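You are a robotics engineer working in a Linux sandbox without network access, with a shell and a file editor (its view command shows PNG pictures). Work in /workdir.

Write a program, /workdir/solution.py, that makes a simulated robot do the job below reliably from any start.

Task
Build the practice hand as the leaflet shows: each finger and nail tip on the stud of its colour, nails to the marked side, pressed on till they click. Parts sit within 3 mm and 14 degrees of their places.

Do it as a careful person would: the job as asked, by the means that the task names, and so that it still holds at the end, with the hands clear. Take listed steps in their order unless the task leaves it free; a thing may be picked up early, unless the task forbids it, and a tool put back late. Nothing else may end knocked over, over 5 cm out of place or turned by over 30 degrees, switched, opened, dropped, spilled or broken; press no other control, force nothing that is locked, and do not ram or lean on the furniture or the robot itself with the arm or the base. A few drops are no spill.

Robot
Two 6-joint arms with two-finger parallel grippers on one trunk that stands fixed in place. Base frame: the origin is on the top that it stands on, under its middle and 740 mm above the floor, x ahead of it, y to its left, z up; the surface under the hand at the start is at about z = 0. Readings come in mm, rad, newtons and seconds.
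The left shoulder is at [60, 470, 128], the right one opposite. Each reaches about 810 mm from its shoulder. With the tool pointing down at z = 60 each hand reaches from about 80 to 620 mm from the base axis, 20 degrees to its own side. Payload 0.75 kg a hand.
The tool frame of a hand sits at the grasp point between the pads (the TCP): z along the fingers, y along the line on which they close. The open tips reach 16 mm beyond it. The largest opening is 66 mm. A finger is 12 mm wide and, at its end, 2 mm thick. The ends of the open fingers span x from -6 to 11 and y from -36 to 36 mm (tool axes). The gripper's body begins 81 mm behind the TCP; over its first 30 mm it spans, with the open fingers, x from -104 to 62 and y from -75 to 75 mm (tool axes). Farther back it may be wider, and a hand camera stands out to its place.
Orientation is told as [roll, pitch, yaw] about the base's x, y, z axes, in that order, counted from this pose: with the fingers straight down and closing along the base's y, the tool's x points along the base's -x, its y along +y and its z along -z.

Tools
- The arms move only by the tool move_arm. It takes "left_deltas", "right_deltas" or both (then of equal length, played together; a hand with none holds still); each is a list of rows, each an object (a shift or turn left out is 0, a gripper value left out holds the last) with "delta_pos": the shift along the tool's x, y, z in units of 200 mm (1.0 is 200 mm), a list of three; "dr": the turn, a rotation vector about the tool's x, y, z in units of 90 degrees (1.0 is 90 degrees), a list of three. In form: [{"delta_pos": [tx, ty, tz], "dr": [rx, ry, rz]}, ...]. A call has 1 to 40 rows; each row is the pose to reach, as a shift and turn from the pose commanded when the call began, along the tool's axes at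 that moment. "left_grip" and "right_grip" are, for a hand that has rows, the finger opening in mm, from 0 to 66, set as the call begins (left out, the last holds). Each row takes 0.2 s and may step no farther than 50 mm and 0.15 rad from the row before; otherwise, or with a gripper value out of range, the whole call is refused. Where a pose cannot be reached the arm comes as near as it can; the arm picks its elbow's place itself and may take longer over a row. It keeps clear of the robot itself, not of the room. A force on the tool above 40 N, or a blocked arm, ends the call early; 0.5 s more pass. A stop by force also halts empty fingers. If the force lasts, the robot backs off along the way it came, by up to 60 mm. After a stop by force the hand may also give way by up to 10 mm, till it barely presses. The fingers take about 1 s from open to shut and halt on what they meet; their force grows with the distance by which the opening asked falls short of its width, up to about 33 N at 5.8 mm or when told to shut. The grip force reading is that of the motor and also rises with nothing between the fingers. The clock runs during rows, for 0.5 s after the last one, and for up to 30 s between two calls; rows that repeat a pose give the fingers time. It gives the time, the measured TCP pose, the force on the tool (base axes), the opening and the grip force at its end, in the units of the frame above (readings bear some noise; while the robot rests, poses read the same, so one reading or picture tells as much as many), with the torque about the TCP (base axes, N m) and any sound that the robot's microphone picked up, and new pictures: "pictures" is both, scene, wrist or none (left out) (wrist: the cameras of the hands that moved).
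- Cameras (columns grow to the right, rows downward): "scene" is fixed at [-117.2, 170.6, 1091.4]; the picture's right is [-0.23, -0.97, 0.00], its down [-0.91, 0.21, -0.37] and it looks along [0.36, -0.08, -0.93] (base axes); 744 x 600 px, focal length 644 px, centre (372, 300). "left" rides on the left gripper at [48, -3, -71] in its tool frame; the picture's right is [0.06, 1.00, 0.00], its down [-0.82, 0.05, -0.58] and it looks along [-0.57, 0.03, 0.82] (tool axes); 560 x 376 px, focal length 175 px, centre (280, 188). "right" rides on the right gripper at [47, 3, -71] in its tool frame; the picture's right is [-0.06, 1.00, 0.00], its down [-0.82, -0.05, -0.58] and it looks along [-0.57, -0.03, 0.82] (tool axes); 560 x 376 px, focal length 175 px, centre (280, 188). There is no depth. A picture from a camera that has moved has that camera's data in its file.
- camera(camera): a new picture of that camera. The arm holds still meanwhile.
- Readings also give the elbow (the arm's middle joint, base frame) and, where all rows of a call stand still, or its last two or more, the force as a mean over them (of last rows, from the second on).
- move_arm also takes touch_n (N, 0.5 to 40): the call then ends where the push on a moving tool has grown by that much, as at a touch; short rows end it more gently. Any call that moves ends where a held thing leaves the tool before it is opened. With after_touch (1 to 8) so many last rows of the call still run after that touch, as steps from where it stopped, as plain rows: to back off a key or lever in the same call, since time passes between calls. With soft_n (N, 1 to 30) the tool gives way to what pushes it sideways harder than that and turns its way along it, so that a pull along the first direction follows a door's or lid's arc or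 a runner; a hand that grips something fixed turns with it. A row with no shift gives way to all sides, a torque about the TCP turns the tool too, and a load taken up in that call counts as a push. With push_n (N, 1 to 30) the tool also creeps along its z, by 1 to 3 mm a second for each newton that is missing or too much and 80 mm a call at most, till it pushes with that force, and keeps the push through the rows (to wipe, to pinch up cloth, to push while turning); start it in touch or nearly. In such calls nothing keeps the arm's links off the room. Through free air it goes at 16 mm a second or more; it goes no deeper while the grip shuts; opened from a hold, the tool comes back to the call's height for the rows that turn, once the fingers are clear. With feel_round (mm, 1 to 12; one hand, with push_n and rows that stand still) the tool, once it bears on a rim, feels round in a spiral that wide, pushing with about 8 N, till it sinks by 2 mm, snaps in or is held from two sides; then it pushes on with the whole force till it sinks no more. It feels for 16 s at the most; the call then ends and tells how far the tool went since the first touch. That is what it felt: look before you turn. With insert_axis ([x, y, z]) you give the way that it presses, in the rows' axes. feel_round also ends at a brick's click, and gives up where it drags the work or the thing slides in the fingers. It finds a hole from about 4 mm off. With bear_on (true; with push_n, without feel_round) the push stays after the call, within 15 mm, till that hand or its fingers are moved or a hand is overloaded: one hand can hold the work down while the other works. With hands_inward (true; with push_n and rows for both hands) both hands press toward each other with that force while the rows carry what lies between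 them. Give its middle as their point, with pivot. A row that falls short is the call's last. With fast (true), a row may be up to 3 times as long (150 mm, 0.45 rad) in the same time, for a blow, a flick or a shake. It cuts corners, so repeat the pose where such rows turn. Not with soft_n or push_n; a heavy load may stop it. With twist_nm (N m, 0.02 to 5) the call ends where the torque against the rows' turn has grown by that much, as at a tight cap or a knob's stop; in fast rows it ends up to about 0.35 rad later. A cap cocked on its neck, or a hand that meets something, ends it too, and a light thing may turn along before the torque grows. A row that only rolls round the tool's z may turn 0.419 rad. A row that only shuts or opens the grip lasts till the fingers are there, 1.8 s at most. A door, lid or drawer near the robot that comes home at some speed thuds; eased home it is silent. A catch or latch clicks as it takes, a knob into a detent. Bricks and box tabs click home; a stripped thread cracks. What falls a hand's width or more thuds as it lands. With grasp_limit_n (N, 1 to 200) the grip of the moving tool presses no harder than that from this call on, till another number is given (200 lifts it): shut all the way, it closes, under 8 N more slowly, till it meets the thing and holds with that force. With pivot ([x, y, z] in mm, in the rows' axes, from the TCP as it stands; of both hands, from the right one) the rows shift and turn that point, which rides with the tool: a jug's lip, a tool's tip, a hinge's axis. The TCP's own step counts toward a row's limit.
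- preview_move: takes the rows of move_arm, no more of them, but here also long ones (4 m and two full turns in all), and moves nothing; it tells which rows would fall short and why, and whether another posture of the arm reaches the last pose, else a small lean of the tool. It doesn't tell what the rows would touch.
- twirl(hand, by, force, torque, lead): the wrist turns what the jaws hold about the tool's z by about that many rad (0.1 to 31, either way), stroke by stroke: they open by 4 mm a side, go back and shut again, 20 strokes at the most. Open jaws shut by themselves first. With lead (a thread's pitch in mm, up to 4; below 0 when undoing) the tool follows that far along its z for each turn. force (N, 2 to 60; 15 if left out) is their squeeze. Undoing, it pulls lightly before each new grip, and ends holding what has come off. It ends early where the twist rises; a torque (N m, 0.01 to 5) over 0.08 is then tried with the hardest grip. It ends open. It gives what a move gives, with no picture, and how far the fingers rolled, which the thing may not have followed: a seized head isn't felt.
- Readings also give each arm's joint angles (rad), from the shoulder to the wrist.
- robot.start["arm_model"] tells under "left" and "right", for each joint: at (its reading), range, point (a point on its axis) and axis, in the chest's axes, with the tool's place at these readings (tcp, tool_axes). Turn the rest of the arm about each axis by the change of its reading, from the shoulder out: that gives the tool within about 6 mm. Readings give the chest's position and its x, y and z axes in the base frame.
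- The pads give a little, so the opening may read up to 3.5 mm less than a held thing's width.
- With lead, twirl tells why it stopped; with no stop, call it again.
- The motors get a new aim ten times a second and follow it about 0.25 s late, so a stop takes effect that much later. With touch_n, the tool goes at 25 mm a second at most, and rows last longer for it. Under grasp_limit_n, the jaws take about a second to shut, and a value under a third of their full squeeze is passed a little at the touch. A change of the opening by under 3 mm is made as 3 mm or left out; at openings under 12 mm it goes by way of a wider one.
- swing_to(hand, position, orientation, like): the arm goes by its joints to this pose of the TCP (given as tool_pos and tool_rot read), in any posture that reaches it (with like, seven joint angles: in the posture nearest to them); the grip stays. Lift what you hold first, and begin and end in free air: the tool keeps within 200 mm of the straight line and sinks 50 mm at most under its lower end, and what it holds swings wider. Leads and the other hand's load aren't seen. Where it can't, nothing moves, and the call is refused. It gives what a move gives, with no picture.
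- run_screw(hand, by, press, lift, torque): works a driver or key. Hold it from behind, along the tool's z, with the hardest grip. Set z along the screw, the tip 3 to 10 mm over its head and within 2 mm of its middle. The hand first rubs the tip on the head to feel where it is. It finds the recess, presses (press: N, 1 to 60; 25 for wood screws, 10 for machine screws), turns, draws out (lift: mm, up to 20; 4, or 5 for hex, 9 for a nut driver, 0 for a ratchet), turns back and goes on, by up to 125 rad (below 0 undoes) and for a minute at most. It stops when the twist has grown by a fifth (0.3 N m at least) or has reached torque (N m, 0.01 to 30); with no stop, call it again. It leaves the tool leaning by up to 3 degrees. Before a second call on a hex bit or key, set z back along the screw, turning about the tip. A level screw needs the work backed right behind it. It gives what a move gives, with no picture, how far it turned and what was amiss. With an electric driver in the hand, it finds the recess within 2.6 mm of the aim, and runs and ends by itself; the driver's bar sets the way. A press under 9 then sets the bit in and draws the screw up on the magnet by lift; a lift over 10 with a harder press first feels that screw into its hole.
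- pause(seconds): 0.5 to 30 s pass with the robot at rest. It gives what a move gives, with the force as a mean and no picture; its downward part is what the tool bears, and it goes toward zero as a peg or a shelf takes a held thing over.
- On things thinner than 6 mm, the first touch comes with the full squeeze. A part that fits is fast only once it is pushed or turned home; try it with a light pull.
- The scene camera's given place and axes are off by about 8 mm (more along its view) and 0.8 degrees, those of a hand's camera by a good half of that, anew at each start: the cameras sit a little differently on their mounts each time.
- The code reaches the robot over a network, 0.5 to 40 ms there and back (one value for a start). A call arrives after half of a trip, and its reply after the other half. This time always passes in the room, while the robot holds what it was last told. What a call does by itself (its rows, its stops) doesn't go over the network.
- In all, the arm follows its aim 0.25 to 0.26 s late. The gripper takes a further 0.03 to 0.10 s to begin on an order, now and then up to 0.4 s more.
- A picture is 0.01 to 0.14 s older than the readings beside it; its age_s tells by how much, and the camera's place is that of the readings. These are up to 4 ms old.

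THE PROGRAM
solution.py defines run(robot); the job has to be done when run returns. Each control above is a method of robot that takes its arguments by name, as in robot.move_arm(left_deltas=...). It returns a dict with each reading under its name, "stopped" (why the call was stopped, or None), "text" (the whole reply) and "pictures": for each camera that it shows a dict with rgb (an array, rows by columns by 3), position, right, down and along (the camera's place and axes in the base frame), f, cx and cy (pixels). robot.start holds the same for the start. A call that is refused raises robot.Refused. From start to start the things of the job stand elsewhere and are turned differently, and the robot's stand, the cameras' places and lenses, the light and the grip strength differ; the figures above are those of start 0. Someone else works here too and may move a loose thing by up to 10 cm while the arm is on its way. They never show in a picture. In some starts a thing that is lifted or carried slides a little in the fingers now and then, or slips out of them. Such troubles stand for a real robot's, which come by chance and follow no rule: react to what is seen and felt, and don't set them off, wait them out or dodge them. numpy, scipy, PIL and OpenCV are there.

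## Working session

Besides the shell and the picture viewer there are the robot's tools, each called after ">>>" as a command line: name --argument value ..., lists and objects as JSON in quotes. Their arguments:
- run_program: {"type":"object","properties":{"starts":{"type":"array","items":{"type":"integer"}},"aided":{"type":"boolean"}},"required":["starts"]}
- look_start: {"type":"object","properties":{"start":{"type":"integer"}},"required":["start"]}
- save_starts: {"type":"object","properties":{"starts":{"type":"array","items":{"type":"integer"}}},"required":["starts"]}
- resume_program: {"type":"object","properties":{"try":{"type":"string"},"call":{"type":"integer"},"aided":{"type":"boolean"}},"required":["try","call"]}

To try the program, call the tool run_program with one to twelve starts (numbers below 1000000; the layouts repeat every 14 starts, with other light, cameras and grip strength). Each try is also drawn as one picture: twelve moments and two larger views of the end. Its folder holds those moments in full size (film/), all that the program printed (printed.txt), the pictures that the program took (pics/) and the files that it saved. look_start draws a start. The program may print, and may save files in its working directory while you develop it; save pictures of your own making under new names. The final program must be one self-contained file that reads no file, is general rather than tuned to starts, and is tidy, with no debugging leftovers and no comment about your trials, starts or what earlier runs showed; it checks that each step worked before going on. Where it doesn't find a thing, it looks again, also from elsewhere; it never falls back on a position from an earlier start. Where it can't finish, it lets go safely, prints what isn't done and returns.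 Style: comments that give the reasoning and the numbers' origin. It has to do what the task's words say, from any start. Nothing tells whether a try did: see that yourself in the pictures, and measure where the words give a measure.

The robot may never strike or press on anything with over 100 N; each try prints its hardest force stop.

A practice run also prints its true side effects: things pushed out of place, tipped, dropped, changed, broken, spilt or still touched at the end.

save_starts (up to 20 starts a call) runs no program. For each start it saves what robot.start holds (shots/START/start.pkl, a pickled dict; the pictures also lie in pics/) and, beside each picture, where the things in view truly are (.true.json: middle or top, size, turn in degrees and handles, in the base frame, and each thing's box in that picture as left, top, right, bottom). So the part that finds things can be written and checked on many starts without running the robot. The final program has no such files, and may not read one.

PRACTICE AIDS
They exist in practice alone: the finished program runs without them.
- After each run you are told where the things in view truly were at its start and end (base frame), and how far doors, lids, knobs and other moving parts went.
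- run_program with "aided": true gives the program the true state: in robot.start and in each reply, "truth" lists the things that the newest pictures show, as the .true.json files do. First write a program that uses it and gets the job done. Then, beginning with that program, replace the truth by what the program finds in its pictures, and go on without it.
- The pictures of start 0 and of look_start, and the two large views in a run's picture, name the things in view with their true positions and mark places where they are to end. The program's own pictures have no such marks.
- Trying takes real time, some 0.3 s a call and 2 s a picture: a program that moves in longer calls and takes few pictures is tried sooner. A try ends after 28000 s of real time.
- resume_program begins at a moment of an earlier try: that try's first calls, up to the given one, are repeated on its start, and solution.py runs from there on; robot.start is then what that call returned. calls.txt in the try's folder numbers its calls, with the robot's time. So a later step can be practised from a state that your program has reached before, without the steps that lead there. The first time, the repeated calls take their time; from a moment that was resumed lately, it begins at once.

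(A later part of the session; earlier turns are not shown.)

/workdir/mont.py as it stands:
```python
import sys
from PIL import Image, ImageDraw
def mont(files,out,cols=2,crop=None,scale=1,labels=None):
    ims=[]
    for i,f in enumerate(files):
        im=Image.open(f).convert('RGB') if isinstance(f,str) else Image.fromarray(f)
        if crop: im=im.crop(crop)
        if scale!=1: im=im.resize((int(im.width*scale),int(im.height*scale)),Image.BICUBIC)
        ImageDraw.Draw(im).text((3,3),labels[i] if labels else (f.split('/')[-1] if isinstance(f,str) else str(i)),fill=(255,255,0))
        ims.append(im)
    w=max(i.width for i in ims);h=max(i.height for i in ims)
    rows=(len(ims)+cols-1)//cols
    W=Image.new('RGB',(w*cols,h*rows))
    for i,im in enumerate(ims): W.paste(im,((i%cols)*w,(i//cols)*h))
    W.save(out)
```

```bash
cd /workdir; cat src/c_shapes.py; cat dbg.py
```

```text
# --------------------------------------------------------------------------------------
# What the things look like, and fitting their shapes to pictures
# --------------------------------------------------------------------------------------

# Seen from NEUTRAL, each colour's chroma lies in a fan: its direction and half its width
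# in degrees, and how far out it begins (wood is yellowish, the table greenish).
NEUTRAL = np.array([0.17, 0.0], np.float32)
COLOURS = {"red": (-3, 25, 0.24), "yellow": (270, 16, 0.38), "green": (215, 28, 0.2),
           "blue": (105, 26, 0.18), "purple": (57, 21, 0.18)}
PAINT, SKIN = (255, 255), (0, 255)  # the two layers of a drawing: coloured, and there at all


def ramp(value, low, high):
    return np.clip((value - low) / (high - low), 0, 1)


def mask(view, name):
    """How surely each pixel shows the named colour, or skin."""
    if name not in view.masks:
        if name == "skin":
            red, blue = np.moveaxis(view.chroma, -1, 0)
            sure = ramp(red, 0.08, 0.18) * ramp(blue + 0.2 * red, -0.11, -0.05)
        else:
            hue, fan, onset = COLOURS[name]
            along, across = np.moveaxis((view.chroma - NEUTRAL) @ turn(hue * DEG * UP)[:2, :2], -1, 0)
            sure = ramp(along, onset, onset + 0.3) * ramp(np.tan(fan * DEG) * along - abs(across), -0.06, 0)
        view.masks[name] = (255 * sure * ramp(view.brightness, 18, 32)).astype(np.uint8)
    return view.masks[name]


# A gripper finger's cross-sections: tool z, from x, to x, and its inner and outer face
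# counted from half the opening. Measured by showing one hand to the other's camera.
JAW = np.array([[16.2, -1.6, 8.6, 0, 2], [0, -7, 14, 1, 10.5], [-30, -26, 22, 3, 26.5],
                [-42, -30, 29, 4, 30], [-52, -22, 21, 4.5, 30], [-71, -21, 20, 5, 30]])


def clear_of_hand(view):
    """A mask of where the picture shows the world, not the hand's own fingers."""
    if "clear" not in view.masks:
        view.masks["clear"] = np.full(view.size[::-1], 255, np.uint8)
        for side in (1, -1):
            hide(view, place(view.tool, [[x, side * (view.opening / 2 + y), z]
                                         for z, *rest in JAW[:5] for x in rest[:2] for y in rest[2:]]))
    return view.masks["clear"]


def hide(view, corners):
    """Leaves out of a view a thing with these corners, and what lies behind it."""
    ahead = corners[(corners - view.eye) @ view.camera[:3, 2] > 5]
    if len(ahead):
        hull = cv2.convexHull(view.project(ahead).astype(np.int32))
        cv2.fillConvexPoly(clear_of_hand(view), hull, 0)
        cv2.polylines(clear_of_hand(view), [hull], True, 0, 4)


class Shape:
    """Convex pieces, each (corners, layer values, anchor); the nearest anchor is drawn last."""

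    def __init__(self, pieces, colours):
        self.pieces, self.colours = pieces, set(colours)
        self.corners = np.concatenate([corners for corners, _, _ in pieces])
        self.ends = np.cumsum([0] + [len(corners) for corners, _, _ in pieces])
        self.anchors = np.array([anchor for _, _, anchor in pieces], float)
        self.middle = (self.corners.min(0) + self.corners.max(0)) / 2
        self.reach = np.linalg.norm(self.corners - self.middle, axis=1).max()

    def moved(self, matrix):
        return Shape([(place(matrix, corners), values, place(matrix, anchor))
                      for corners, values, anchor in self.pieces], self.colours)

    def __add__(self, other):
        return Shape(self.pieces + other.pieces, self.colours | other.colours)


def turned(profile, values, flat=np.inf):
    """A piece turned about z from (radius, height) pairs, cut off beyond y = flat."""
    angles = np.arange(20) * np.pi / 10
    corners = np.concatenate([np.c_[radius * np.cos(angles), np.minimum(radius * np.sin(angles), flat),
                                    np.full(20, height)] for radius, height in profile])
    return corners, values, corners[:, 2].mean() * UP


# All sizes were fitted to close pictures. Each thing's z runs up its axis from its foot,
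# and its -y is the nail side. Finger and nail tip: (radius, length), in the leaflet's order.
FINGERS = {"red": (10, 40), "yellow": (8.5, 54), "green": (9, 63), "blue": (8.5, 58), "purple": (7.5, 44)}
NAILS = {"red": (9, 42), "yellow": (8, 38), "green": (8.5, 40), "blue": (8, 37), "purple": (7, 35)}
COLLARS = {"red": (-66, 0, 70), "yellow": (-35.25, 0, 104), "green": (-11.75, 0, 104),
           "blue": (11.75, 0, 104), "purple": (35.25, 0, 104)}
STUD_HEIGHT, BAND_HEIGHT, KNUCKLE = 10.0, 11.0, 0.565  # the knuckle as a share of the body


def stud(foot):
    """The D-shaped stud; its flat faces away from the nail side."""
    corners, values, anchor = turned([(3.4, foot), (3.4, foot + 8.5)], PAINT, 1.5)
    return np.concatenate([corners, turned([(2.4, foot + STUD_HEIGHT)], PAINT, 0.5)[0]]), values, anchor


def finger_shape(colour):
    radius, length = FINGERS[colour]
    top = length - STUD_HEIGHT
    body = [(radius - 0.6, BAND_HEIGHT), (radius - 0.4, KNUCKLE * top), (radius - 1.2, top)]
    return Shape([turned([(radius - 0.6, 0), body[0]], PAINT), turned(body, SKIN), stud(top)], [colour])


def nail_shape(colour):
    """A domed tip, and a pointed shell on its nail side, drawn as four strips."""
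    radius, length = NAILS[colour]
    rise = 1.1 * radius
    dome = [((radius - 1) * np.cos(a), length - 12.5 - rise + rise * np.sin(a)) for a in (0, 0.5, 0.9, 1.3)]
    pieces = [turned([(radius - 1, 0)] + dome, SKIN)]
    heights = np.r_[5.4, 11.4 + (length - 11.4) * np.array([0, 0.45, 0.78, 1])]
    widths, flare = np.array([31, 51, 49, 37, 5]) * DEG, 0.67 * (heights / length) ** 2
    for low in (-1, -0.5, 0, 0.5):
        corners = np.concatenate([
            np.c_[out * np.sin(share * widths), -out * np.cos(share * widths) - flare, heights]
            for share in (low, low + 0.5) for out in (radius - 0.45, radius + 0.25)])
        pieces.append((corners, PAINT, corners.mean(0) * [1, 1, 0] + pieces[0][2]))
    return Shape(pieces, [colour])


def stand_shape():
    """The palm's top with its five coloured collars and studs."""
    rim = [(-47, 0), (-42, 7), (-42, -7), (0, 12), (0, -12), (42, 7), (42, -7), (47, 0)]
    shape = Shape([(np.array([(x, y, z) for x, y in rim for z in (85.0, 103)]), SKIN, 80 * UP)], [])
    for colour, collar in COLLARS.items():
        disc = turned([(FINGERS[colour][0] - 0.7, z) for z in (-0.3, 0)], PAINT)
        shape += Shape([disc, stud(0)], [colour]).moved(pose(collar))
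    return shape


class Window:
    """The part of a picture round a point, as a camera aimed straight at it would see it."""

    def __init__(self, view, middle, reach, colours, skin_weight, cover):
        self.eye, self.distance = view.eye, np.linalg.norm(middle - view.eye)
        self.scale = min(1.5, 1.4 * view.focal / self.distance)  # pixels per mm at that point
        along = unit(middle - view.eye)
        right = unit(np.cross(view.camera[:3, 1], along))
        self.axes = np.stack([right, np.cross(along, right), along], 1)
        self.half = int(reach * self.scale)
        grid = (np.mgrid[:2 * self.half, :2 * self.half][::-1].transpose(1, 2, 0) - self.half) / self.scale
        self.pixels = view.project(middle + grid @ self.axes[:, :2].T)
        self.uncovered = 1.0
        if cover is not None:
            # A thing that lies lower than the boards' tops is hidden where those are seen.
            beyond = cover(view.on_plane(self.pixels, BOARD_TOP))
            self.uncovered = ramp(beyond, -0.5, 0.5).astype(np.float32)[..., None]
        paint = np.max([sample(mask(view, colour), self.pixels) for colour in colours], 0)
        skin = sample(mask(view, "skin"), self.pixels)
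        # From afar, a small thing's colours are paled by those round it.
        paling = np.float32(ramp(self.distance, 120, 300))
        paint, skin = np.minimum(paint * (1 + 2 * paling), 1), np.minimum(skin * (1 + 0.5 * paling), 1)
        # Where paint meets skin the blend is neither; the closing fills that seam.
        whole = cv2.morphologyEx(np.minimum(paint + skin, 1), cv2.MORPH_CLOSE, self.square(3))
        self.seen = np.dstack([paint, whole])
        inside = (abs(self.pixels - view.size / 2) < view.size / 2 - 1).all(-1)
        # Paper, the palm and glossy wood pass for skin too: patches wider than any part.
        wide = cv2.morphologyEx(cv2.blur(skin, self.square(3).shape), cv2.MORPH_OPEN, self.square(23))
        self.known = (np.dstack([np.ones_like(wide), 1 - ramp(wide, 0.1, 0.6)])
                      * (sample(clear_of_hand(view), self.pixels) * inside)[..., None])
        # Far pictures tell less: their pixels are coarser and the arm's errors count more.
        self.trust = min(100 / self.distance, 1.3)
        self.weights = np.float32([1, skin_weight]) * np.float32(self.trust / self.scale)
        self.view = view  #dbg

    def square(self, side):
        return np.ones([2 * int(side * self.scale / 2) + 1] * 2, np.uint8)

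    def draw(self, shape, matrix):
        local = (place(matrix, shape.corners) - self.eye) @ self.axes
        flat = local[:, :2] / np.maximum(local[:, 2:], 5) * self.distance * self.scale + self.half
        flat = (flat * 16).astype(np.int32)
        image = np.zeros((2 * self.half, 2 * self.half, 3), np.uint8)
        for i in np.argsort(-np.linalg.norm(place(matrix, shape.anchors) - self.eye, axis=1)):
            hull = cv2.convexHull(flat[shape.ends[i]:shape.ends[i + 1]])
            cv2.fillConvexPoly(image, hull, shape.pieces[i][1], cv2.LINE_AA, 4)
        return image[..., :2] * np.float32(1 / 255) * self.uncovered

    def weighted(self, layers, blur):
        """Blurred by so many mm, thinned out to match and weighted, as a vector."""
        sigma = max(blur * self.scale, 0.8)
        step = max(int(sigma), 1)
        small = cv2.resize(layers * self.known, None, fx=1 / step, fy=1 / step, interpolation=cv2.INTER_AREA)
        return (cv2.GaussianBlur(small, (0, 0), sigma / step) * (self.weights * step)).ravel()


class Match:
    """Compares a shape with the pictures round its rough pose, or just round a focus:
    (point, radius)."""

    def __init__(self, views, shape, near, slack=12, skin_weight=0.6, cover=None, focus=None):
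        middle, reach = focus or (place(near, shape.middle), shape.reach + slack)
        self.shape, self.cache = shape, {}
        self.windows = [Window(view, middle, reach, shape.colours, skin_weight, cover) for view in views]

    def seen(self, blur):
        if blur not in self.cache:
            self.cache[blur] = np.concatenate([w.weighted(w.seen, blur) for w in self.windows])
        return self.cache[blur]

    def drawn(self, matrix, blur):
        return np.concatenate([w.weighted(w.draw(self.shape, matrix), blur) for w in self.windows])

    def rate(self, matrix, blur=1.0):
        """The area (mm^2 a picture) that the shape explains at that pose, and a score:
        1 where the pictures bear out all of the shape, 0 where they bear out half."""
        drawn = self.drawn(matrix, blur)
        gain = 2 * drawn @ self.seen(blur) - drawn @ drawn
        return gain / sum(w.trust ** 2 for w in self.windows), gain / (drawn @ drawn + 10)

    def refine(self, matrix, frame, spread, blurs=(3, 3, 1.5, 1.5, 0.7, 0.7, 0.7)):
        """Gauss-Newton. The pose may shift along and turn about the frame's axes; spread
        tells how far each of the six is likely to be off (0 holds it)."""
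        spread = np.array(spread, float)
        free, offsets = np.flatnonzero(spread), np.zeros(6)
        inner = inverse(frame) @ matrix
        # The slopes are taken over steps that move the shape's corners by about half a mm.
        squares = (place(inner, self.shape.corners) ** 2).mean(0)
        half_mm = 0.5 / np.r_[1, 1, 1, np.sqrt(squares.sum() - squares)]

        def posed(numbers):
            return frame @ pose(numbers[:3], turn(numbers[3:])) @ inner

        for blur in blurs:
            steps = np.diag(half_mm) * max(blur, 1)
            drawn = self.drawn(posed(offsets), blur)
            slopes = np.array([(self.drawn(posed(offsets + steps[i]), blur) - drawn) / steps[i, i]
                               for i in free])
            prior = 1.8 / spread[free] ** 2
            offsets[free] += np.linalg.solve(slopes @ slopes.T + np.diag(prior),
                                             slopes @ (self.seen(blur) - drawn) - prior * offsets[free])
        return posed(offsets)


import pickle, time as _time, base64, traceback
LOG=[]; T0=_time.time(); TAG=['']; SNAP={}; G={'base':0,'W':np.eye(4),'truth':{}}
np.set_printoptions(precision=1,suppress=True,linewidth=200)
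import builtins
_F=open('dbg.txt','w',buffering=1)
def say(*a): builtins.print('#%d'%(len(LOG)+G['base']),*a,file=_F)
def print(*a):
    say('!!',*a)
    if str(a[0]).startswith(('END','GAVE')) or 'File' in str(a[0]): builtins.print(*a)
SZ={(20,40):'Fr',(17,54):'Fy',(18,63):'Fg',(17,58):'Fb',(15,44):'Fp',(18,42):'Nr',(16,38):'Ny',(17,40):'Ng',(16,37):'Nb',(14,35):'Np'}
def tkey(t):
    if 'size' not in t: return None
    k=SZ.get((t['size'][0],t['size'][2]))
    if k: return k
    if 'board' in t['name']: return 'BL' if t['centre'][1]>0 else 'BR'
    if t['name']=='practice hand stand': return 'S'
    if t['name']=='practice hand leaflet': return 'L'
def pkey(p): return ('N' if p.is_nail else 'F')+p.colour[0]
def note_call(arm,options):
    r=arm.reply; h=arm.hand
    o={k:v for k,v in r.items() if k not in('text',)}
    o.update(real=_time.time()-T0,cpu=_time.process_time(),hand=h,tag=TAG[0],aim=arm.aim.copy(),known=arm.aim_known,lead=arm.bias.copy(),way=arm.way.copy(),target=np.array(arm.target),held=arm.held,options={k:v for k,v in options.items() if 'deltas' not in k},rows=len(options[h+'_deltas']))
    o['pictures']={k:{a:b for a,b in p.items() if a!='rgb'} for k,p in (r.get('pictures') or {}).items()}
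    LOG.append(o)
    if _time.time()-T0>G.get('maxtime',4500) and arm.held is None: raise KeyboardInterrupt
    for t in r.get('truth') or []: G['truth'][tkey(t)]=t
    extra=[l for l in r['text'].split('\n') if not l.startswith(('left_','right_','chest','time')) and 'joints allow' not in l and l.strip() and 'picture' not in l and 'stops so far' not in l]
    if extra: say('   >>',h,' | '.join(extra).replace('the %s tool went since the first touch'%h,'went').replace('; the commanded pose is now the measured one','').replace('it sank and bears again, or is held from two sides','sank').replace('(%s hand)'%h,'')[:200])
def vs_truth(p,T):
    t=G['truth'].get(pkey(p))
    if T is None: return 'NONE'+(' true %s'%t['centre'] if t else '')
    c=place(T,p.middle); tilt=np.degrees(np.arccos(np.clip(T[2,2],-1,1))); s='%s tilt %.0f'%(c.round(0),tilt)
    if t:
        s+=' ERR %s tilt %.0f'%(c-place(G['W'],t['centre']),tilt-t['tilt'])
        if t['tilt']<20: s+=' yaw %.0f'%(wrap(bearing(T[:3,0])-t['yaw']*DEG-bearing(G['W'][:3,0]))/DEG)
    return s
def tell_scene(job):
    sc=job.scene; T=G['truth']
    if 'BL' in T and 'BR' in T and 'Wset' not in G:
        a=np.array([T['BL']['centre'],T['BR']['centre']])*[1,1,0]; b=np.array([sc.boards[h][:3,3] for h in SIDE])
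        R=turn((bearing(b[0]-b[1])-bearing(a[0]-a[1]))*UP); G['W']=pose(b.mean(0)-R@a.mean(0),R); G['Wset']=1
    say('SURVEY t=%d'%(_time.time()-T0),'stand',stand_err(sc.stand))
    for p in sc.parts:
        if not p.mounted: say('  ',pkey(p),'%.2f'%getattr(p,'score',-1),vs_truth(p,p.pose))
def stand_err(S):
    t=G['truth'].get('S'); s='%s %.1f'%(S[:3,3],bearing(S[:3,0])/DEG)
    if t: D=inverse(G['W']@flat_pose(*t['centre'][:2],t['yaw']*DEG)@pose(7*X))@S; s+=' ERR %s %.1f'%(D[:3,3],bearing(D[:3,0])/DEG)
    return s
def tell_part(job,p,what): say(what,pkey(p),'%.2f'%getattr(p,'score',-1),vs_truth(p,p.pose))
def tell_plan(pl,p):
    g=pl.grasp; T=p.pose@g
    say('plan %s lean %.0f pinch %s open+%.0f roll %.0f'%(pl.arm.hand,np.degrees(np.arctan2(-g[2,0],-g[2,2])),place(g,PINCH),pl.opening-2*p.radius,np.degrees(np.arcsin(T[2,1]))))
def tell_held(job,arm,p,fit):
    D=inverse(arm.held)@fit.pose
    say('held %.2f w %.1f foot %s turn %s'%(fit.score,arm.opening,(fit.pose-arm.held)[:3,3],turn_vector(fit.pose[:3,:3]@arm.held[:3,:3].T)/DEG),vs_truth(p,arm.tool@fit.pose).split('ERR')[-1] if G['truth'] else '')
def tell_stand(job,fit,what='stand'):
    if fit.pose is not None: D=inverse(job.scene.stand)@fit.pose; say(what+' %.2f moved %s %.1f'%(fit.score,D[:3,3],bearing(D[:3,0])/DEG),stand_err(fit.pose))
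def tell_seat(job,arm,p,seat,what):
    D=inverse(seat)@arm.tool@arm.held; t=G['truth'].get(pkey(p)); S=G['truth'].get('S'); s=''
    if t and S: s='TRUE %s tilt %d yaw %d'%(place(inverse(flat_pose(*S['centre'][:2],S['yaw']*DEG)@pose(7*X)@p.seat),t['centre'])-p.middle,t['tilt'],wrap((t['yaw']-S['yaw'])*DEG)/DEG)
    say(what,D[:3,3],turn_vector(D)/DEG,'F',np.array(arm.reply[arm.hand+'_force']),'t=%.0f'%arm.reply['time'],s)
def tell_mounted(job,arm,p):
    t=G['truth'].get(pkey(p)); S=G['truth'].get('S'); s=''
    if t and S: s='TRUE %s tilt %d yaw %d'%(place(inverse(flat_pose(*S['centre'][:2],S['yaw']*DEG)@pose(7*X)@p.seat),t['centre'])-p.middle,t['tilt'],wrap((t['yaw']-S['yaw'])*DEG)/DEG)
    say('MOUNTED',pkey(p),s,'real t=%d'%(_time.time()-T0))
def tell_board(job,sl):
    b=job.scene.boards[sl.side]; t=G['truth'].get('B'+sl.side[0].upper()); D=inverse(sl.board)@b; A=inverse(job.scene.first_boards[sl.side])@b
    say('board off plan',D[:2,3],'%.1f'%(bearing(D[:3,0])/DEG),'total',A[:2,3],'%.1f'%(bearing(A[:3,0])/DEG),'ERR',(b[:3,3]-place(G['W'],t['centre']))[:2] if t else '')
def give_up(job):
    if sum(p.failures for p in job.scene.parts)>G.get('maxfail',12) or len(LOG)>1800: raise KeyboardInterrupt
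def state_of(job):
    sc=job.scene
    return dict(arms={h:(a.calibration.given_mount,a.calibration.scaled,a.calibration.table_chroma,a.aim,a.aim_known,a.bias,a.held,a.load) for h,a in job.arms.items()},busy=job.busy,
        scene=(dict(sc.boards),sc.stand,sc.leaflet,[(p.pose,p.mounted) for p in sc.parts]),first=dict(sc.first_boards),G=dict(G,truth=dict(G['truth'])))
def snapshot(job,what,part):
    n=len(LOG)+G['base']; SNAP[n]=dict(state_of(job),what=what,part=job.scene.parts.index(part)); TAG[0]=what+' '+pkey(part); say('==',TAG[0])
def restore(job,st):
    for h,a in job.arms.items():
        m,x,t,a.aim,a.aim_known,a.bias,a.held,a.load=st['arms'][h]; a.calibration=Calibration(h,m); a.calibration.set(x); a.calibration.table_chroma=t
    job.busy=st['busy']; sc=job.scene; sc.boards,sc.stand,sc.leaflet,P=st['scene']; G.update(st['G'])
    for p,(T,m) in zip(sc.parts,P): p.pose,p.mounted=T,m
    sc.first_boards=st.get('first') or dict(sc.boards); job.lost_track=False
def save_log(job):
    c={h:(a.calibration.given_mount,a.calibration.scaled,a.calibration.table_chroma) for h,a in job.arms.items()}
    pickle.dump((LOG,c,job.scene.boards),open('slim.pkl','wb')); pickle.dump((SNAP,G['base']),open('snap.pkl','wb'))
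def dev_run(robot,state=None,base=0,only=None,first=None):
    if state:
        for h in SIDE: robot.start['pictures'].setdefault(h,dict(position=[0,0,0],right=[1,0,0],down=[0,1,0],along=[0,0,1]))
    job=Builder(robot)
    for t in robot.start.get('truth') or []: G['truth'][tkey(t)]=t
    try:
        if state:
            st=pickle.loads(base64.b64decode(state)); restore(job,st); G['base']=base; part=job.scene.parts[st['part']]
            job.taken=(part,None)
            if first and first(job,part): return
            if st['what']=='mount':
                try: job.mount(job.arms[job.busy],part)
                except Setback as e: print(e); job.recover()
        if only is not None: G['only']=only
        job.build()
    except KeyboardInterrupt: print('GAVE UP')
    except BaseException: print(traceback.format_exc()[-900:])
    finally: save_log(job); print('END calls',len(LOG),'real %d cpu %d'%(_time.time()-T0,_time.process_time()),'mounted',sum(p.mounted for p in job.scene.parts),'failures',sum(p.failures for p in job.scene.parts))
def run(robot): dev_run(robot)
```

```bash
cd /workdir; cat src/g_looking.py; cat dev.py
```

```text
# --------------------------------------------------------------------------------------
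# Looking
# --------------------------------------------------------------------------------------

WIDE_OPEN = 66.0
# High views for the left arm, mirrored for the right: x, y, z, yaw, lean, roll (degrees).
# They cover its half of the table and work every joint, as the calibration needs.
SURVEY = [(220, 250, 250, 0, -10, 0), (150, 210, 240, 80, -5, 0), (60, 250, 240, 0, 0, -10),
          (170, 290, 240, -90, -5, 0), (150, 170, 240, -80, -15, 0), (170, 40, 270, -90, 0, 0),
          (190, 260, 240, -135, -35, 0), (240, 240, 250, -170, -5, 10)]
PARKED = (300, 360, 320, 0, 0, 0)


def combinations(*choices):
    """One flat array for each list of choices, running through all their combinations."""
    return [grid.ravel() for grid in np.meshgrid(*choices, indexing="ij")]


def tool_poses(positions, yaws, leans, rolls=0.0):
    """A stack of tool poses. At yaw 0 the camera looks along x; a lean above 0 lowers it."""
    yaws, leans, rolls = np.broadcast_arrays(yaws, leans, rolls)
    return (about_axis(2, yaws, positions) @ pose(rotation=POINTING_DOWN)
            @ about_axis(1, -leans, 0) @ about_axis(0, rolls, 0))


class Lookout:
    """The two arms as carriers of cameras, and the scene as they see it."""

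    def __init__(self, robot):
        self.scene = Scene()
        self.arms = {hand: Arm(robot, hand) for hand in SIDE}
        self.busy, self.lost_track = None, True
        # Each look round is made from somewhat elsewhere than the one before.
        self.shifts = itertools.cycle((0, 25, -20, 45))

    def use(self, hand):
        """An arm to work with. The other one is parked first, out of its reach."""
        if self.busy not in (None, hand):
            self.park()
        self.busy = hand
        return self.arms[hand]

    def park(self):
        if self.busy:
            self.go_near(self.arms[self.busy], PARKED)
            self.busy = None

    def go_near(self, arm, wish):
        """Goes to a pose of the SURVEY kind, or to the nearest one that is clear of the room."""
        side, room = SIDE[arm.hand], Room(self.scene)
        x, y, z, yaw, lean, roll = wish
        dx, dy, dz, more = combinations((-30, 0, 30, 60), (-60, -30, 0), (0, 30), (-12, 0, 12))
        tools = tool_poses(np.c_[x + dx, (y + dy) * side, z + dz], yaw * side * DEG,
                           (lean + more) * DEG, roll * side * DEG)
        joints = arm.calibration.joints(tools)
        best, _ = cheapest(np.sqrt(dx ** 2 + dy ** 2 + dz ** 2) / 30 + abs(more) / 12 + 0.3 * strain(joints),
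                           lambda i: room.arm_crowding(arm.calibration, joints[i], WIDE_OPEN, berth=15))
        if best is None:
            raise Setback(f"the {arm.hand} arm finds no clear place")
        arm.travel(tools[best], room, WIDE_OPEN)

    def look_at(self, arm, target, distance, zenith, azimuths=AROUND, but=None):
        """A picture of a point, from about that distance, that angle from the vertical and
        one of those bearings, as far as the room allows."""
        room, calibration = Room(self.scene), arm.calibration
        toward, steeper, farther, yaw, lean = combinations(
            azimuths[0] + np.arange(0, 360, 20) * DEG, np.array([-14, 0]) * DEG, (1, 1.25, 1.6),
            np.arange(0, 360, 20) * DEG, np.arange(-30, 46, 12.5) * DEG)
        tilt = np.maximum(zenith + steeper, 0)
        sight = np.c_[np.sin(tilt) * np.cos(toward), np.sin(tilt) * np.sin(toward), np.cos(tilt)]
        tools = tool_poses(np.zeros(3), toward + yaw, lean)
        cameras = tools @ calibration.mount
        tools[:, :3, 3] = target + (distance * farther)[:, None] * sight - cameras[:, :3, 3]
        # The point is to show near the picture's middle, above the fingers or between them.
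        local = np.einsum("nij,ni->nj", cameras[:, :3, :3], -sight)
        right, down = (local[:, :2] / np.maximum(local[:, 2:], 0.1)).T
        aside = (right / 0.6) ** 2 + ((down + 0.35) / 0.32) ** 2
        aside[(abs(right) > 0.1) & (down > 0.3 * abs(right) - 0.48)] = np.inf
        joints = calibration.joints(tools)
        costs = (np.where(aside < 2, 0.7 * aside, np.inf) + strain(joints) - 3 * steeper + 4 * (farther - 1)
                 + 3 * abs(wrap(toward[:, None] - azimuths)).min(1) + 0.4 * abs(joints - arm.joints).max(1))
        sight_room = Room(self.scene, but)

        def crowding(i):
            line = target + np.arange(14, 100, 8)[:, None] * sight[i, None]
            return (room.arm_crowding(calibration, joints[i], WIDE_OPEN, berth=8)
                    + 0.3 * np.minimum(sight_room.crowding(line, 0.0), 1))

        best, _ = cheapest(np.nan_to_num(costs, nan=np.inf, posinf=np.inf), crowding)
        if best is None:
            raise Setback(f"the {arm.hand} arm finds no place to look from")
        arm.travel(tools[best], room, WIDE_OPEN)
        return arm.look(WIDE_OPEN)

    def high_views(self, hand, shift=0.0):
        arm, views = self.use(hand), []
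        for wish in SURVEY:
            self.go_near(arm, np.add(wish, [shift, -shift, abs(shift), 0, 0, 0]))
            views.append(arm.look(WIDE_OPEN))
        return views

    def low_views(self, hand):
        """Views from over each edge of a board: into the corner beside it, and slantwise
        at the parts in its holes, whose colours hardly show from straight above."""
        arm, board, views = self.use(hand), self.scene.boards[hand], []
        for outward in (X, Y, -X, -Y):
            edge = place(board, outward * np.r_[BOARD_HALF, 0])
            try:
                views.append(self.look_at(arm, edge, 195, 12 * DEG, [bearing(board[:3, :3] @ outward)]))
            except Setback as setback:
                print(f"One view is left out: {setback}.")
        return views

    def survey(self):
        """Finds everything that is not yet built in; the first time, it calibrates the arms."""
        scene, views, first = self.scene, [], not self.scene.boards
        calibrations = {hand: arm.calibration for hand, arm in self.arms.items()}
        for shift in itertools.islice(self.shifts, 2):
            views += self.high_views("left", shift) + self.high_views("right", shift)
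            if first:
                scene.boards = calibrate(calibrations, views)
            if scene.boards:
                break
        else:
            raise Setback("the parts boards are not to be seen")
        scene.fit_boards(views, 150)
        scene.leaflet, scene.stand = find_leaflet(views), scene.find_stand(views)
        # Until the parts are found, the room has to take it that they stand anywhere.
        scene.parts_unknown = True
        try:
            views += self.low_views("right") + self.low_views("left")
        finally:
            scene.parts_unknown = False
        if first:
            scene.boards = calibrate(calibrations, views) or scene.boards
            scene.stand, scene.first_boards = scene.find_stand(views), dict(scene.boards)
        scene.find_parts(views, [part for part in scene.parts if not part.mounted], least=0.0)
        self.lost_track = False
        tell_scene(self)  #dbg

    def inspect(self, part):
        """Two close views of a loose part, from two sides, and what lies round it."""
        if part.pose is None or self.lost_track:
            self.survey()
        if part.pose is None:
            part.ruled_out.clear()
            raise Setback("it is not to be seen")
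        scene, middle = self.scene, place(part.pose, part.middle)
        arm, zenith = self.use("left" if middle[1] > 0 else "right"), (50 if part.upright() else 32) * DEG
        views = [self.look_at(arm, middle, 115, zenith, but=part)]
        across = bearing(views[0].eye - middle) + np.array([110, -110, 150, -150]) * DEG
        views.append(self.look_at(arm, middle, 115, zenith, across, part))
        scene.fit_boards(views, 5)
        scene.fit_neighbours(part, views)
        # Close up a part scores 0.5 and more; in a poor light less will have to do.
        scene.find_parts(views, [part], max(0.4 - 0.1 * part.failures, FAINT), middle)
        tell_part(self, part, 'inspect')  #dbg
        if part.pose is None:
            part.ruled_out.append(middle)
        if part.pose is None or np.linalg.norm(place(part.pose, part.middle) - middle) > 40:
            raise Setback("it is not where it was")
        part.ruled_out.clear()
        if part.upright() and not part.is_nail:
            self.find_nail_side(arm, part, views)

    def find_nail_side(self, arm, part, views):
        """Turns an upright finger's pose to its creases, walking round it till they face the camera."""
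        middle, votes = place(part.pose, part.middle), [self.scene.crease_votes(part, view) for view in views]
        for _ in range(4):
            side, share = nail_side(np.sum(votes, 0))
            faced = min(abs(wrap(bearing(view.eye - middle) - side)) for view in views)
            say('creases', round(side / DEG), round(share, 2), round(faced / DEG))  #dbg
            if share > 0.5 and faced < 50 * DEG:
                break
            views.append(self.look_at(arm, middle, 105, 52 * DEG, [side], part))
            votes.append(self.scene.crease_votes(part, views[-1]))
        side, share = nail_side(np.sum(votes, 0))
        if share < 0.3:
            raise Setback("its creases are not to be seen")
        part.pose = flat_pose(*part.pose[:2, 3], side + np.pi / 2, part.pose[2, 3])
        tell_part(self, part, 'creased')  #dbg


import glob,pickle,time,json,sys
exec(compile(''.join(open(f).read() for f in sorted(glob.glob('/workdir/src/*.py'))),'SRC','exec'))
from mont import mont
np.set_printoptions(precision=2,suppress=True,linewidth=200)
def load_survey(path):
    L=[o for o in pickle.load(open(path,'rb')) if 'scene' not in o['pictures']]
    cal={}
    for h in SIDE:
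        M=[inverse(read_tool(o,h))@read_camera(o['pictures'][h]) for o in L if h in o['pictures']]
        cal[h]=Calibration(h,pose(np.mean([m[:3,3] for m in M],0),Rotation.from_matrix([m[:3,:3] for m in M]).mean().as_matrix()))
    return L,cal,[View(cal[list(o['pictures'])[0]],o) for o in L]
def cached(s):
    c,B=pickle.load(open(f'/workdir/cache_cal{s}.pkl','rb')); cal={}
    for h,(m,x,t) in c.items(): cal[h]=Calibration(h,m); cal[h].set(x); cal[h].table_chroma=t
    return cal,B
def views_of(path,cal):
    V=[]
    for o in pickle.load(open(path,'rb')):
        h=list(o['pictures'])[0]
        if h in SIDE: V.append(View(cal[h],o)); V[-1].truth=o.get('truth',[]); V[-1].tag=o.get('tag')
    return V
def crop(im,u,v,r,s,gain=1.0):
    M=np.array([[s,0,s*(r-u+.5)-.5],[0,s,s*(r-v+.5)-.5]],float)
    return np.clip(cv2.warpAffine(im,M,(int(2*r*s),int(2*r*s)),flags=cv2.INTER_CUBIC)*float(gain),0,255).astype(np.uint8)
def overlay(m,T,views,size=150):
    out=[]
    for w,v in zip(m.windows,views):
        im=np.clip(sample(v.rgb,w.pixels)*1.2,0,255).astype(np.uint8); d=w.draw(m.shape,T)
        S=2; im=cv2.resize(im,None,fx=S,fy=S,interpolation=cv2.INTER_CUBIC); d=cv2.resize(d,None,fx=S,fy=S)
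        for c,col in((1,(255,255,255)),(0,(0,255,255))):
            cv2.drawContours(im,cv2.findContours((d[...,c]>.5).astype(np.uint8),cv2.RETR_LIST,cv2.CHAIN_APPROX_NONE)[0],-1,col,1)
        se=cv2.resize((np.dstack([w.seen[...,0],w.seen[...,1]*.6,(1-w.known[...,1]).clip(0,1)])*255).astype(np.uint8),None,fx=S,fy=S)
        out.append(cv2.resize(np.vstack([im,se]),(size,2*size),interpolation=cv2.INTER_AREA))
    return out
def load_run(path):
    L,c,B=pickle.load(open(path+'/log.pkl','rb')); cal={}
    for h,(m,x,t) in c.items(): cal[h]=Calibration(h,m); cal[h].set(x); cal[h].table_chroma=t
    V=[]
    for i,o in enumerate(L):
        if o['hand'] in o.get('pictures',{}):
            v=View(cal[o['hand']],o); v.truth=o.get('truth',[]); v.tag=o['tag']; v.n=i+1; V.append(v)
    return L,cal,B,V
from mklay import key as tkey
def pkey(p): return ('N' if p.is_nail else 'F')+p.colour[0]
class Run:
    """A logged try; calls are numbered as in dbg.txt."""
    def __init__(s,name):
        s.d=f'/workdir/runs/{name}'; s.name=name; s.L,c,s.B=pickle.load(open(s.d+'/slim.pkl','rb')); s.SN,s.base=pickle.load(open(s.d+'/snap.pkl','rb')); s.cal={}
        for h,(m,x,t) in c.items(): s.cal[h]=Calibration(h,m); s.cal[h].set(x); s.cal[h].table_chroma=t
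        s.W=list(s.SN.values())[0]['G']['W'] if s.SN else np.eye(4)
        s.pics=[i+1+s.base for i,o in enumerate(s.L) if o['hand'] in o.get('pictures',{})]
    def o(s,n): return s.L[n-1-s.base]
    def file(s,n):
        h=s.o(n)['hand']; fs=sorted((f for f in glob.glob(s.d+'/pics/*.png') if not f.split('/')[-1].startswith('000')),key=lambda f:int(f.split('/')[-1].split('_')[0]))
        f=fs[s.pics.index(n)]; assert h in f; return f
    def view(s,n):
        o=s.o(n); h=o['hand']; p=dict(o['pictures'][h],rgb=cv2.imread(s.file(n))[...,::-1].copy())
        v=View(s.cal[h],dict(o,pictures={h:p})); v.n=n; v.truth={tkey(t):t for t in o.get('truth') or []}; v.held=o['held']; v.tag=o['tag']; return v
    def scene(s,n):
        st=s.SN[max(k for k in s.SN if k<=n)]; sc=Scene(); sc.boards,sc.stand,sc.leaflet,P=st['scene']; sc.first_boards=st['first']
        for p,(T,m) in zip(sc.parts,P): p.pose,p.mounted=T,m
        return sc,sc.parts[st['part']]
    def stand(s,v): t=v.truth['S']; return s.W@flat_pose(*t['centre'][:2],t['yaw']*DEG)@pose(7*X)
    def arm(s,n,hand=None):
        o=s.o(n); a=Arm.__new__(Arm); a.hand=hand or o['hand']; a.reply=o; a.calibration=s.cal[a.hand]; a.aim=o['aim']; a.aim_known=True; a.bias=np.zeros(6); a.held=None; a.load=np.zeros((0,4)); return a
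RUNS19=['019_start%d'%s for s in (14,16,19,20,22,23,25)]
```

```bash
cd /workdir; cat t_peck.py; cat x_peck.py; ls runs | tail -20; cat src/h_planning.py
```

```text
import sys,re,glob
for d in sys.argv[1:]:
    L=open('runs/'+d+'/dbg.txt').read().split('\n'); sp=''; last=0
    for l in L:
        v=[re.sub(' +',',',x.strip()) for x in re.findall(r'\[([^\]]*)\]',l)]; n=l.split(' ')[0]
        if '== mount' in l: print(d[-2:],l)
        elif 'SPOIL' in l: sp='(%s|%s)'%(v[0],l.split()[-1]); last=int(n[1:])
        elif ' above ' in l: ab='%dc ab %s'%(int(n[1:])-last,v[0]); last=int(n[1:])
        elif ' pecked ' in l: print(' ',sp,ab,'->',v[0],'Fz',v[2].split(',')[-1],'T',v[3] if len(v)>3 else '',l.split(']')[-1].replace(' tilt ','t').replace(' yaw ',' y')); sp=''
        elif ' pushed ' in l: print('    push',l.split()[2],v[0],'F',v[2],'T',v[3] if len(v)>3 else '',l.split(']')[-1].replace(' tilt ','t').replace(' yaw ',' y'))
        elif any(w in l for w in ('>>','!!','MOUNTED','skipped')) and 'left out' not in l: print('   ',re.sub(' +',' ',l)[:110])
PUSHES=(8,11,14,17,20,24,28)
def mount(self,arm,part):
    snapshot(self,'mount',part); arm.clicked=False; seat=self.sight_seat(arm,part); rng=np.random.default_rng(len(LOG))
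    for r,yaw in ((0,0),(0,0),(1.5,0),(0,6*rng.choice([-1,1])),(2.5,0),(0,10*rng.choice([-1,1])),(0,0),(3.5,0),(0,14*rng.choice([-1,1])),(0,0)):
        d=r*heading(rng.uniform(0,7)); say('SPOIL',d[:2],yaw)
        self.slip_on(arm,part,seat@flat_pose(d[0],d[1],yaw*DEG))
        if arm.clicked: break
    else:
        arm.line(shifted(arm.tool,25*UP)); say('REAL'); return Builder.real(self,arm,part)
    part.mounted=True; arm.release(2*part.radius+RELEASE_GAP); arm.line(withdrawn(arm.tool,part.length+10)); tell_mounted(self,arm,part); self.view_stand(arm)
Builder.real=Builder.mount; Builder.mount=mount
G['maxtime']=2400; G['maxfail']=6
_survey=Lookout.survey
def survey(self):
    _survey(self)
    if 'only' not in G: G['only']=[pkey(p) for p in self.scene.loose() if p.upright()]; say('ONLY',G['only'])
Lookout.survey=survey
_inspect=Lookout.inspect
def inspect(self,part):
    if self.scene.stand is None: self.survey()
    if pkey(part) not in G['only']: raise Setback('left out')
    _inspect(self,part)
Lookout.inspect=inspect
016_start9
017_start0
018_start12
019_start14
019_start15
019_start16
019_start17
019_start18
019_start19
019_start20
019_start21
019_start22
019_start23
019_start24
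019_start25
020_start28
020_start34
020_start36
020_start40
020_start41
# --------------------------------------------------------------------------------------
# Choosing how to take a part and where to put it
# --------------------------------------------------------------------------------------

# The grasp is the tool's pose in the part's frame; the opening is that on the way in.
Plan = collections.namedtuple("Plan", "arm grasp opening cost")
# A board is slid by the shut fingertips, from one tool pose to another; it ends at the last pose.
Slide = collections.namedtuple("Slide", "arm side start end board")
RELEASE_GAP = 7.0  # by how much the jaws open beyond a part that they leave on the stand
# Angles between the tool and a lying part's axis (above 0: the camera ends up below).
# With the first kind, the gripper clears the table both before and after the part is raised.
RAISING_LEANS = (45, 52, 60, -38, -45)
LIFTING_LEANS = (75, 90, 105, 120, -60, -75, -90, -105, -120)


def grasp_poses(heights, yaws, leans, reaches=None):
    """Tool poses in a part's frame. The pinch lies on the part's axis at that height, or
    is set back so that the tips' foremost corner just reaches so far past the axis."""
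    tools = tool_poses(np.zeros(3), yaws, leans)
    tools[:, :3, 3] = np.outer(heights, UP) - tools[:, :3, :3] @ PINCH
    if reaches is not None:
        corner = TIP_CORNERS[0] - PINCH
        beyond = corner[2] * abs(np.sin(leans)) + corner[0] * abs(np.cos(leans)) - reaches
        tools[:, :3, 3] -= (np.sign(leans) * beyond)[:, None] * np.c_[np.cos(yaws), np.sin(yaws), 0 * yaws]
    return tools


def side_grasps(part, heights, rolls, leans, reaches):
    """Grasps from above on a lying part; a roll turns them about its axis."""
    upward = bearing(part.pose[2, :3])
    return grasp_poses(heights, upward + rolls + np.pi * (leans > 0), leans, reaches)


def endwise(grasp):
    """Whether a grasp closes along the part's axis."""
    return abs(grasp[2, 1]) > 0.7


def withdrawn(tools, distance):
    """The tools drawn back by the steepest way that keeps a part midway between the jaws."""
    closing = tools[..., :3, 1]
    up = UP - closing * closing[..., 2:]
    return shifted(tools, distance * up / np.linalg.norm(up, axis=-1, keepdims=True))


def headroom(part, upright):
    """How far the jaws have to rise from a grasp to be well clear of the part."""
    return part.length if upright else 2 * part.radius + 12


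def best_choice(costs, stations):
    """The best index (or None) and its cost. Each station is (arm, room, tool poses, openings): for a
    choice to do, its pose has to be in reach and clear at every station."""
    joints = [arm.calibration.joints(tools) for arm, _, tools, _ in stations]

    def crowding(batch):
        worst = np.zeros(len(batch))
        for q, (arm, room, _, openings) in zip(joints, stations):
            i = batch[(left := worst < 1)]
            if len(i):
                worst[left] = np.maximum(worst[left], room.arm_crowding(
                    arm.calibration, q[i], np.broadcast_to(openings, len(q))[i]))
        return worst

    return cheapest(costs + np.max([strain(q) for q in joints], 0), crowding)


class Planner:
    """The choices for one part in the scene as it now stands."""

    def __init__(self, scene, part, arms=()):
        # After failures the costs are shaken up, so that the same thing is not tried again.
        self.failures, self.chance = part.failures, np.random.default_rng(part.failures)
        self.scene, self.part, self.room = scene, part, Room(scene, part)
        self.arms = sorted(arms, key=lambda arm: -SIDE[arm.hand] * part.pose[1, 3])  # the nearer one first

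    def visit(self, arm, tools, openings, upright):
        """The stations of going down to tool poses and up again."""
        rise = headroom(self.part, upright)
        return [(arm, self.room, withdrawn(tools, share * rise), openings) for share in (0, 0.5, 1)]

    def choose(self, grasps, costs, openings, here=True, seat=False):
        """The best of the grasps for where the part is, for its seat, or for both."""
        part = self.part
        costs = costs + self.chance.uniform(0, self.failures, len(costs))
        for arm in self.arms:
            stations = self.visit(arm, part.pose @ grasps, openings, part.upright()) if here else []
            if seat:
                stations += self.visit(arm, self.scene.stand @ part.seat @ grasps, 2 * part.radius + RELEASE_GAP, True)
            best, cost = best_choice(costs, stations)
            if best is not None:
                return Plan(arm, grasps[best], openings[best], cost)
        return None

    def for_seat(self, here=True):
        """A grasp of an upright part that also serves to press it on.

        It is low, since a part that is pinched high up keels over under the push, and it
        closes about across the row of studs, where the neighbours leave room. A slight
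        lean gives the camera a better view of the part.
        """
        low = 11.0 if self.part.is_nail else 13.0
        height, half, skew, lean, gap = combinations(
            (0, 1.5, 3), (0, np.pi), np.array([0, -12, 12, -24, 24]) * DEG, np.arange(-30, 31, 6) * DEG, (14, 9))
        costs = height / 3 + abs(skew) / (20 * DEG) + ((lean - 5 * DEG) / (15 * DEG)) ** 2 + 14 / gap
        return self.choose(grasp_poses(low + height, half + skew, lean), costs, 2 * self.part.radius + gap, here, True)

    def for_carrying(self):
        """Any grasp of an upright part."""
        height, yaw, lean, gap = combinations(
            (13, 16), np.arange(0, 360, 15) * DEG, np.arange(-40, 41, 10) * DEG, (14, 9))
        return self.choose(grasp_poses(height, yaw, lean), (lean / (25 * DEG)) ** 2 + 14 / gap,
                           2 * self.part.radius + gap)

    def for_lying(self, leans):
        """A grasp of a lying part, with one of these angles between the tool and its axis."""
        part = self.part
        # A nail tip is only round below its dome; a finger is held near its middle.
        middle = 12.0 if part.is_nail else 0.45 * part.length
        aside, roll, lean, reach, gap = combinations(
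            (0, -2, 2) if part.is_nail else (0, -5, 5), np.array([0, -12, 12, -24, 24]) * DEG,
            np.array(leans) * DEG, (5.5, 4.5, 3.5, 2.5), (14, 9, 6))
        costs = 0.4 * (aside != 0) + abs(roll) / (25 * DEG) + (5.5 - reach) / 1.2 + 14 / gap
        return self.choose(side_grasps(part, middle + aside, roll, lean, reach), costs, 2 * part.radius + gap)

    def for_ends(self):
        """A grasp of a lying part by its two ends, for where its sides leave no room."""
        part = self.part
        lean, flip, aside, deeper = combinations(
            np.arange(-40, 41, 8) * DEG, (1, -1), (0, -2, 2, -4, 4), (2, 1, 0, -1))
        grasps = about_axis(2, bearing(part.pose[2, :3]) + lean, part.middle) @ about_axis(0, flip * np.pi / 2, 0)
        grasps = grasps @ pose(rotation=turn(-np.pi / 2 * Y)) @ about_axis(2, 0 * lean, np.c_[aside, 0 * aside, deeper] - PINCH)
        opening = min(part.length + 14, WIDE_OPEN)
        costs = abs(lean) / (25 * DEG) + (aside / 2.5) ** 2 + (2 - deeper) / 2 + 14 / (opening - part.length)
        return self.choose(grasps, costs, np.full(len(costs), opening))

    def for_moving(self):
        """The best grasp to move the part by, or None; and whether it lets it be set upright."""
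        if self.part.upright():
            return self.for_carrying(), True
        plans = [self.for_lying(RAISING_LEANS)]
        if plans[0] is None or plans[0].cost > 5:
            # To lay it elsewhere first takes one more round, which is worth it in a tight spot.
            plans += [plan._replace(cost=plan.cost + 3)
                      for plan in (self.for_lying(LIFTING_LEANS), self.for_ends()) if plan]
        best = min(filter(None, plans), key=lambda plan: plan.cost, default=None)
        return best, best is plans[0]

    def for_board(self, gain=17.0):
        """How to slide the board beside the part that far from it, or None. The fingertips
        pull it by an empty hole or push on its edge."""
        scene, middle = self.scene, place(self.part.pose, self.part.middle)
        side = "left" if middle[1] > 0 else "right"
        board, room = scene.boards[side], Room(scene, side)
        local = place(inverse(board), middle)[:2]
        beyond = abs(local) - BOARD_HALF
        if not 0 < beyond.max() < 36:
            return None
        inward = -np.sign(local) * (beyond == beyond.max())
        pushes = [(np.r_[hole, HOLE_FLOOR + 0.5], turn(swing * DEG * UP)[:2, :2] @ inward)
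                  for hole in BOARD_HOLES for swing in (0, 25, -25)]
        pushes += [(np.r_[BOARD_HALF * (share * inward[::-1] - inward) - 16 * inward, 8.0], inward)
                   for share in np.linspace(-0.9, 0.9, 10)]
        slides, costs = [], []
        for tip, way in pushes:
            # Friction spread evenly under the board makes it shift with the force, and turn
            # with the force's moment over the square of its radius of gyration.
            lever, squared = np.array([-tip[1], tip[0]]), BOARD_HALF @ BOARD_HALF / 3
            shift = np.linalg.solve(np.eye(2) + np.outer(lever, lever) / squared, way)
            spin = lever @ shift / squared
            length = gain / max(inward @ (shift + spin * np.array([-local[1], local[0]])), 0.1)
            moved = board @ flat_pose(*length * shift, length * spin)
            # The fingertips go some 6 mm before they bear on the wood.
            slides.append([place(board, tip), place(board, tip + np.r_[(length + 6) * way, 0]), moved])
            costs.append(length / 10 + self.disturbance(side, moved) + 0.5 * (tip[2] < HOLE_FLOOR)
                         + self.chance.uniform(0, self.failures))
        k, yaw, lean = combinations(range(len(slides)), np.arange(0, 360, 30) * DEG, np.array([0, -18, 18]) * DEG)
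        tools = tool_poses(np.zeros(3), yaw, lean)
        tip = place(tools, TIP_CORNERS.mean(0))
        starts, ends = (shifted(tools, np.array([slide[i] for slide in slides])[k] - tip) for i in (0, 1))
        arm = next(arm for arm in self.arms if arm.hand == side)
        best, _ = best_choice(np.array(costs)[k] + abs(lean) / (18 * DEG), [
            (arm, room, shifted(at, height * UP), 0.0) for at in (starts, ends) for height in (0, 30)])
        return None if best is None else Slide(arm, side, starts[best], ends[best], slides[k[best]][2])

    def disturbance(self, side, board):
        """A cost for a board's new pose. It has to stay well within the 50 mm and 30 degrees
        that the task allows, and must not shove a part into a corner."""
        scene, away = self.scene, inverse(self.scene.first_boards[side]) @ board
        shift, spin = np.linalg.norm(away[:3, 3]), abs(bearing(away[:3, 0]))
        outline, cost = Solid(board, BOARD_HALF, (-99, 99), 1), shift / 15 + spin / (5 * DEG)
        fixed = ((np.zeros(3), 48), (SHOULDER[side] * [1, 1, 0], 98), (scene.stand[:3, 3], STAND_RADIUS))
        if shift > 38 or spin > 15 * DEG or min(outline.distance(at) - radius for at, radius in fixed) < 5:
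            return np.inf
        for part in scene.loose():
            middle = place(part.pose, part.middle)
            if middle[2] < BOARD_TOP and outline.distance(middle) < part.radius and part is not self.part:
                cost += 2 + 6 * (np.linalg.norm((middle - SHOULDER[side])[:2]) < 175)
        return cost

    def resting_place(self, arm, upright, after):
        """A free place to stand or lay the held part, where the next plan can take it up."""
        part, scene, grasp = self.part, self.scene, inverse(arm.held)
        x, y = combinations(np.arange(16, 380, 18), np.arange(-380, 381, 18))
        spots = np.c_[x, y, 0 * x].astype(float)
        spots[:, 2] = scene.surface(spots)
        extent, edge = part.radius if upright else part.length / 2, scene.beyond_boards(spots)
        holes = np.linalg.norm((spots[:, None] - scene.holes())[..., :2], axis=-1).min(1)
        # The arm is most at ease, from all sides, about 380 mm from its shoulder.
        costs = (((np.linalg.norm((spots - SHOULDER[arm.hand])[:, :2], axis=1) - 380) / 70) ** 2
                 + np.linalg.norm(spots - arm.tool[:3, 3], axis=1) / 200 + (edge > 0))
        for other in scene.loose():
            costs += np.maximum(90 - np.linalg.norm(spots - place(other.pose, other.middle), axis=1), 0) / 15
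        good = np.flatnonzero(((edge < -extent - 8) | (edge > extent + 30)) & (holes > HOLE_RADIUS + part.radius + 5)
                              & (self.room.free_space(spots + 60 * UP) > 35))
        k, yaw = combinations(good[np.argsort(costs[good])[:70]], np.arange(0, 360, 15) * DEG)
        # A part is laid down with the gripper straight above it.
        attitude = pose() if upright else pose((-part.length / 2, 0, part.radius - 0.7), turn(np.pi / 2 * Y)
                                               @ turn(-bearing(grasp[:3, 2]) * UP))
        places = about_axis(2, yaw, spots[k]) @ attitude
        stations = self.visit(arm, places @ grasp, min(arm.opening + 16, WIDE_OPEN), upright)
        if after:
            stations += self.visit(after.arm, places @ after.grasp, after.opening, upright)
        elif not upright:
            raising = grasp_poses(*np.array([[part.length / 2], [bearing(grasp[:3, 2])], [60 * DEG], [3.0]]))
            stations += self.visit(arm, places @ raising, 2 * part.radius + 14, False)
        best, _ = best_choice(costs[k], stations)
        return None if best is None else places[best]
```

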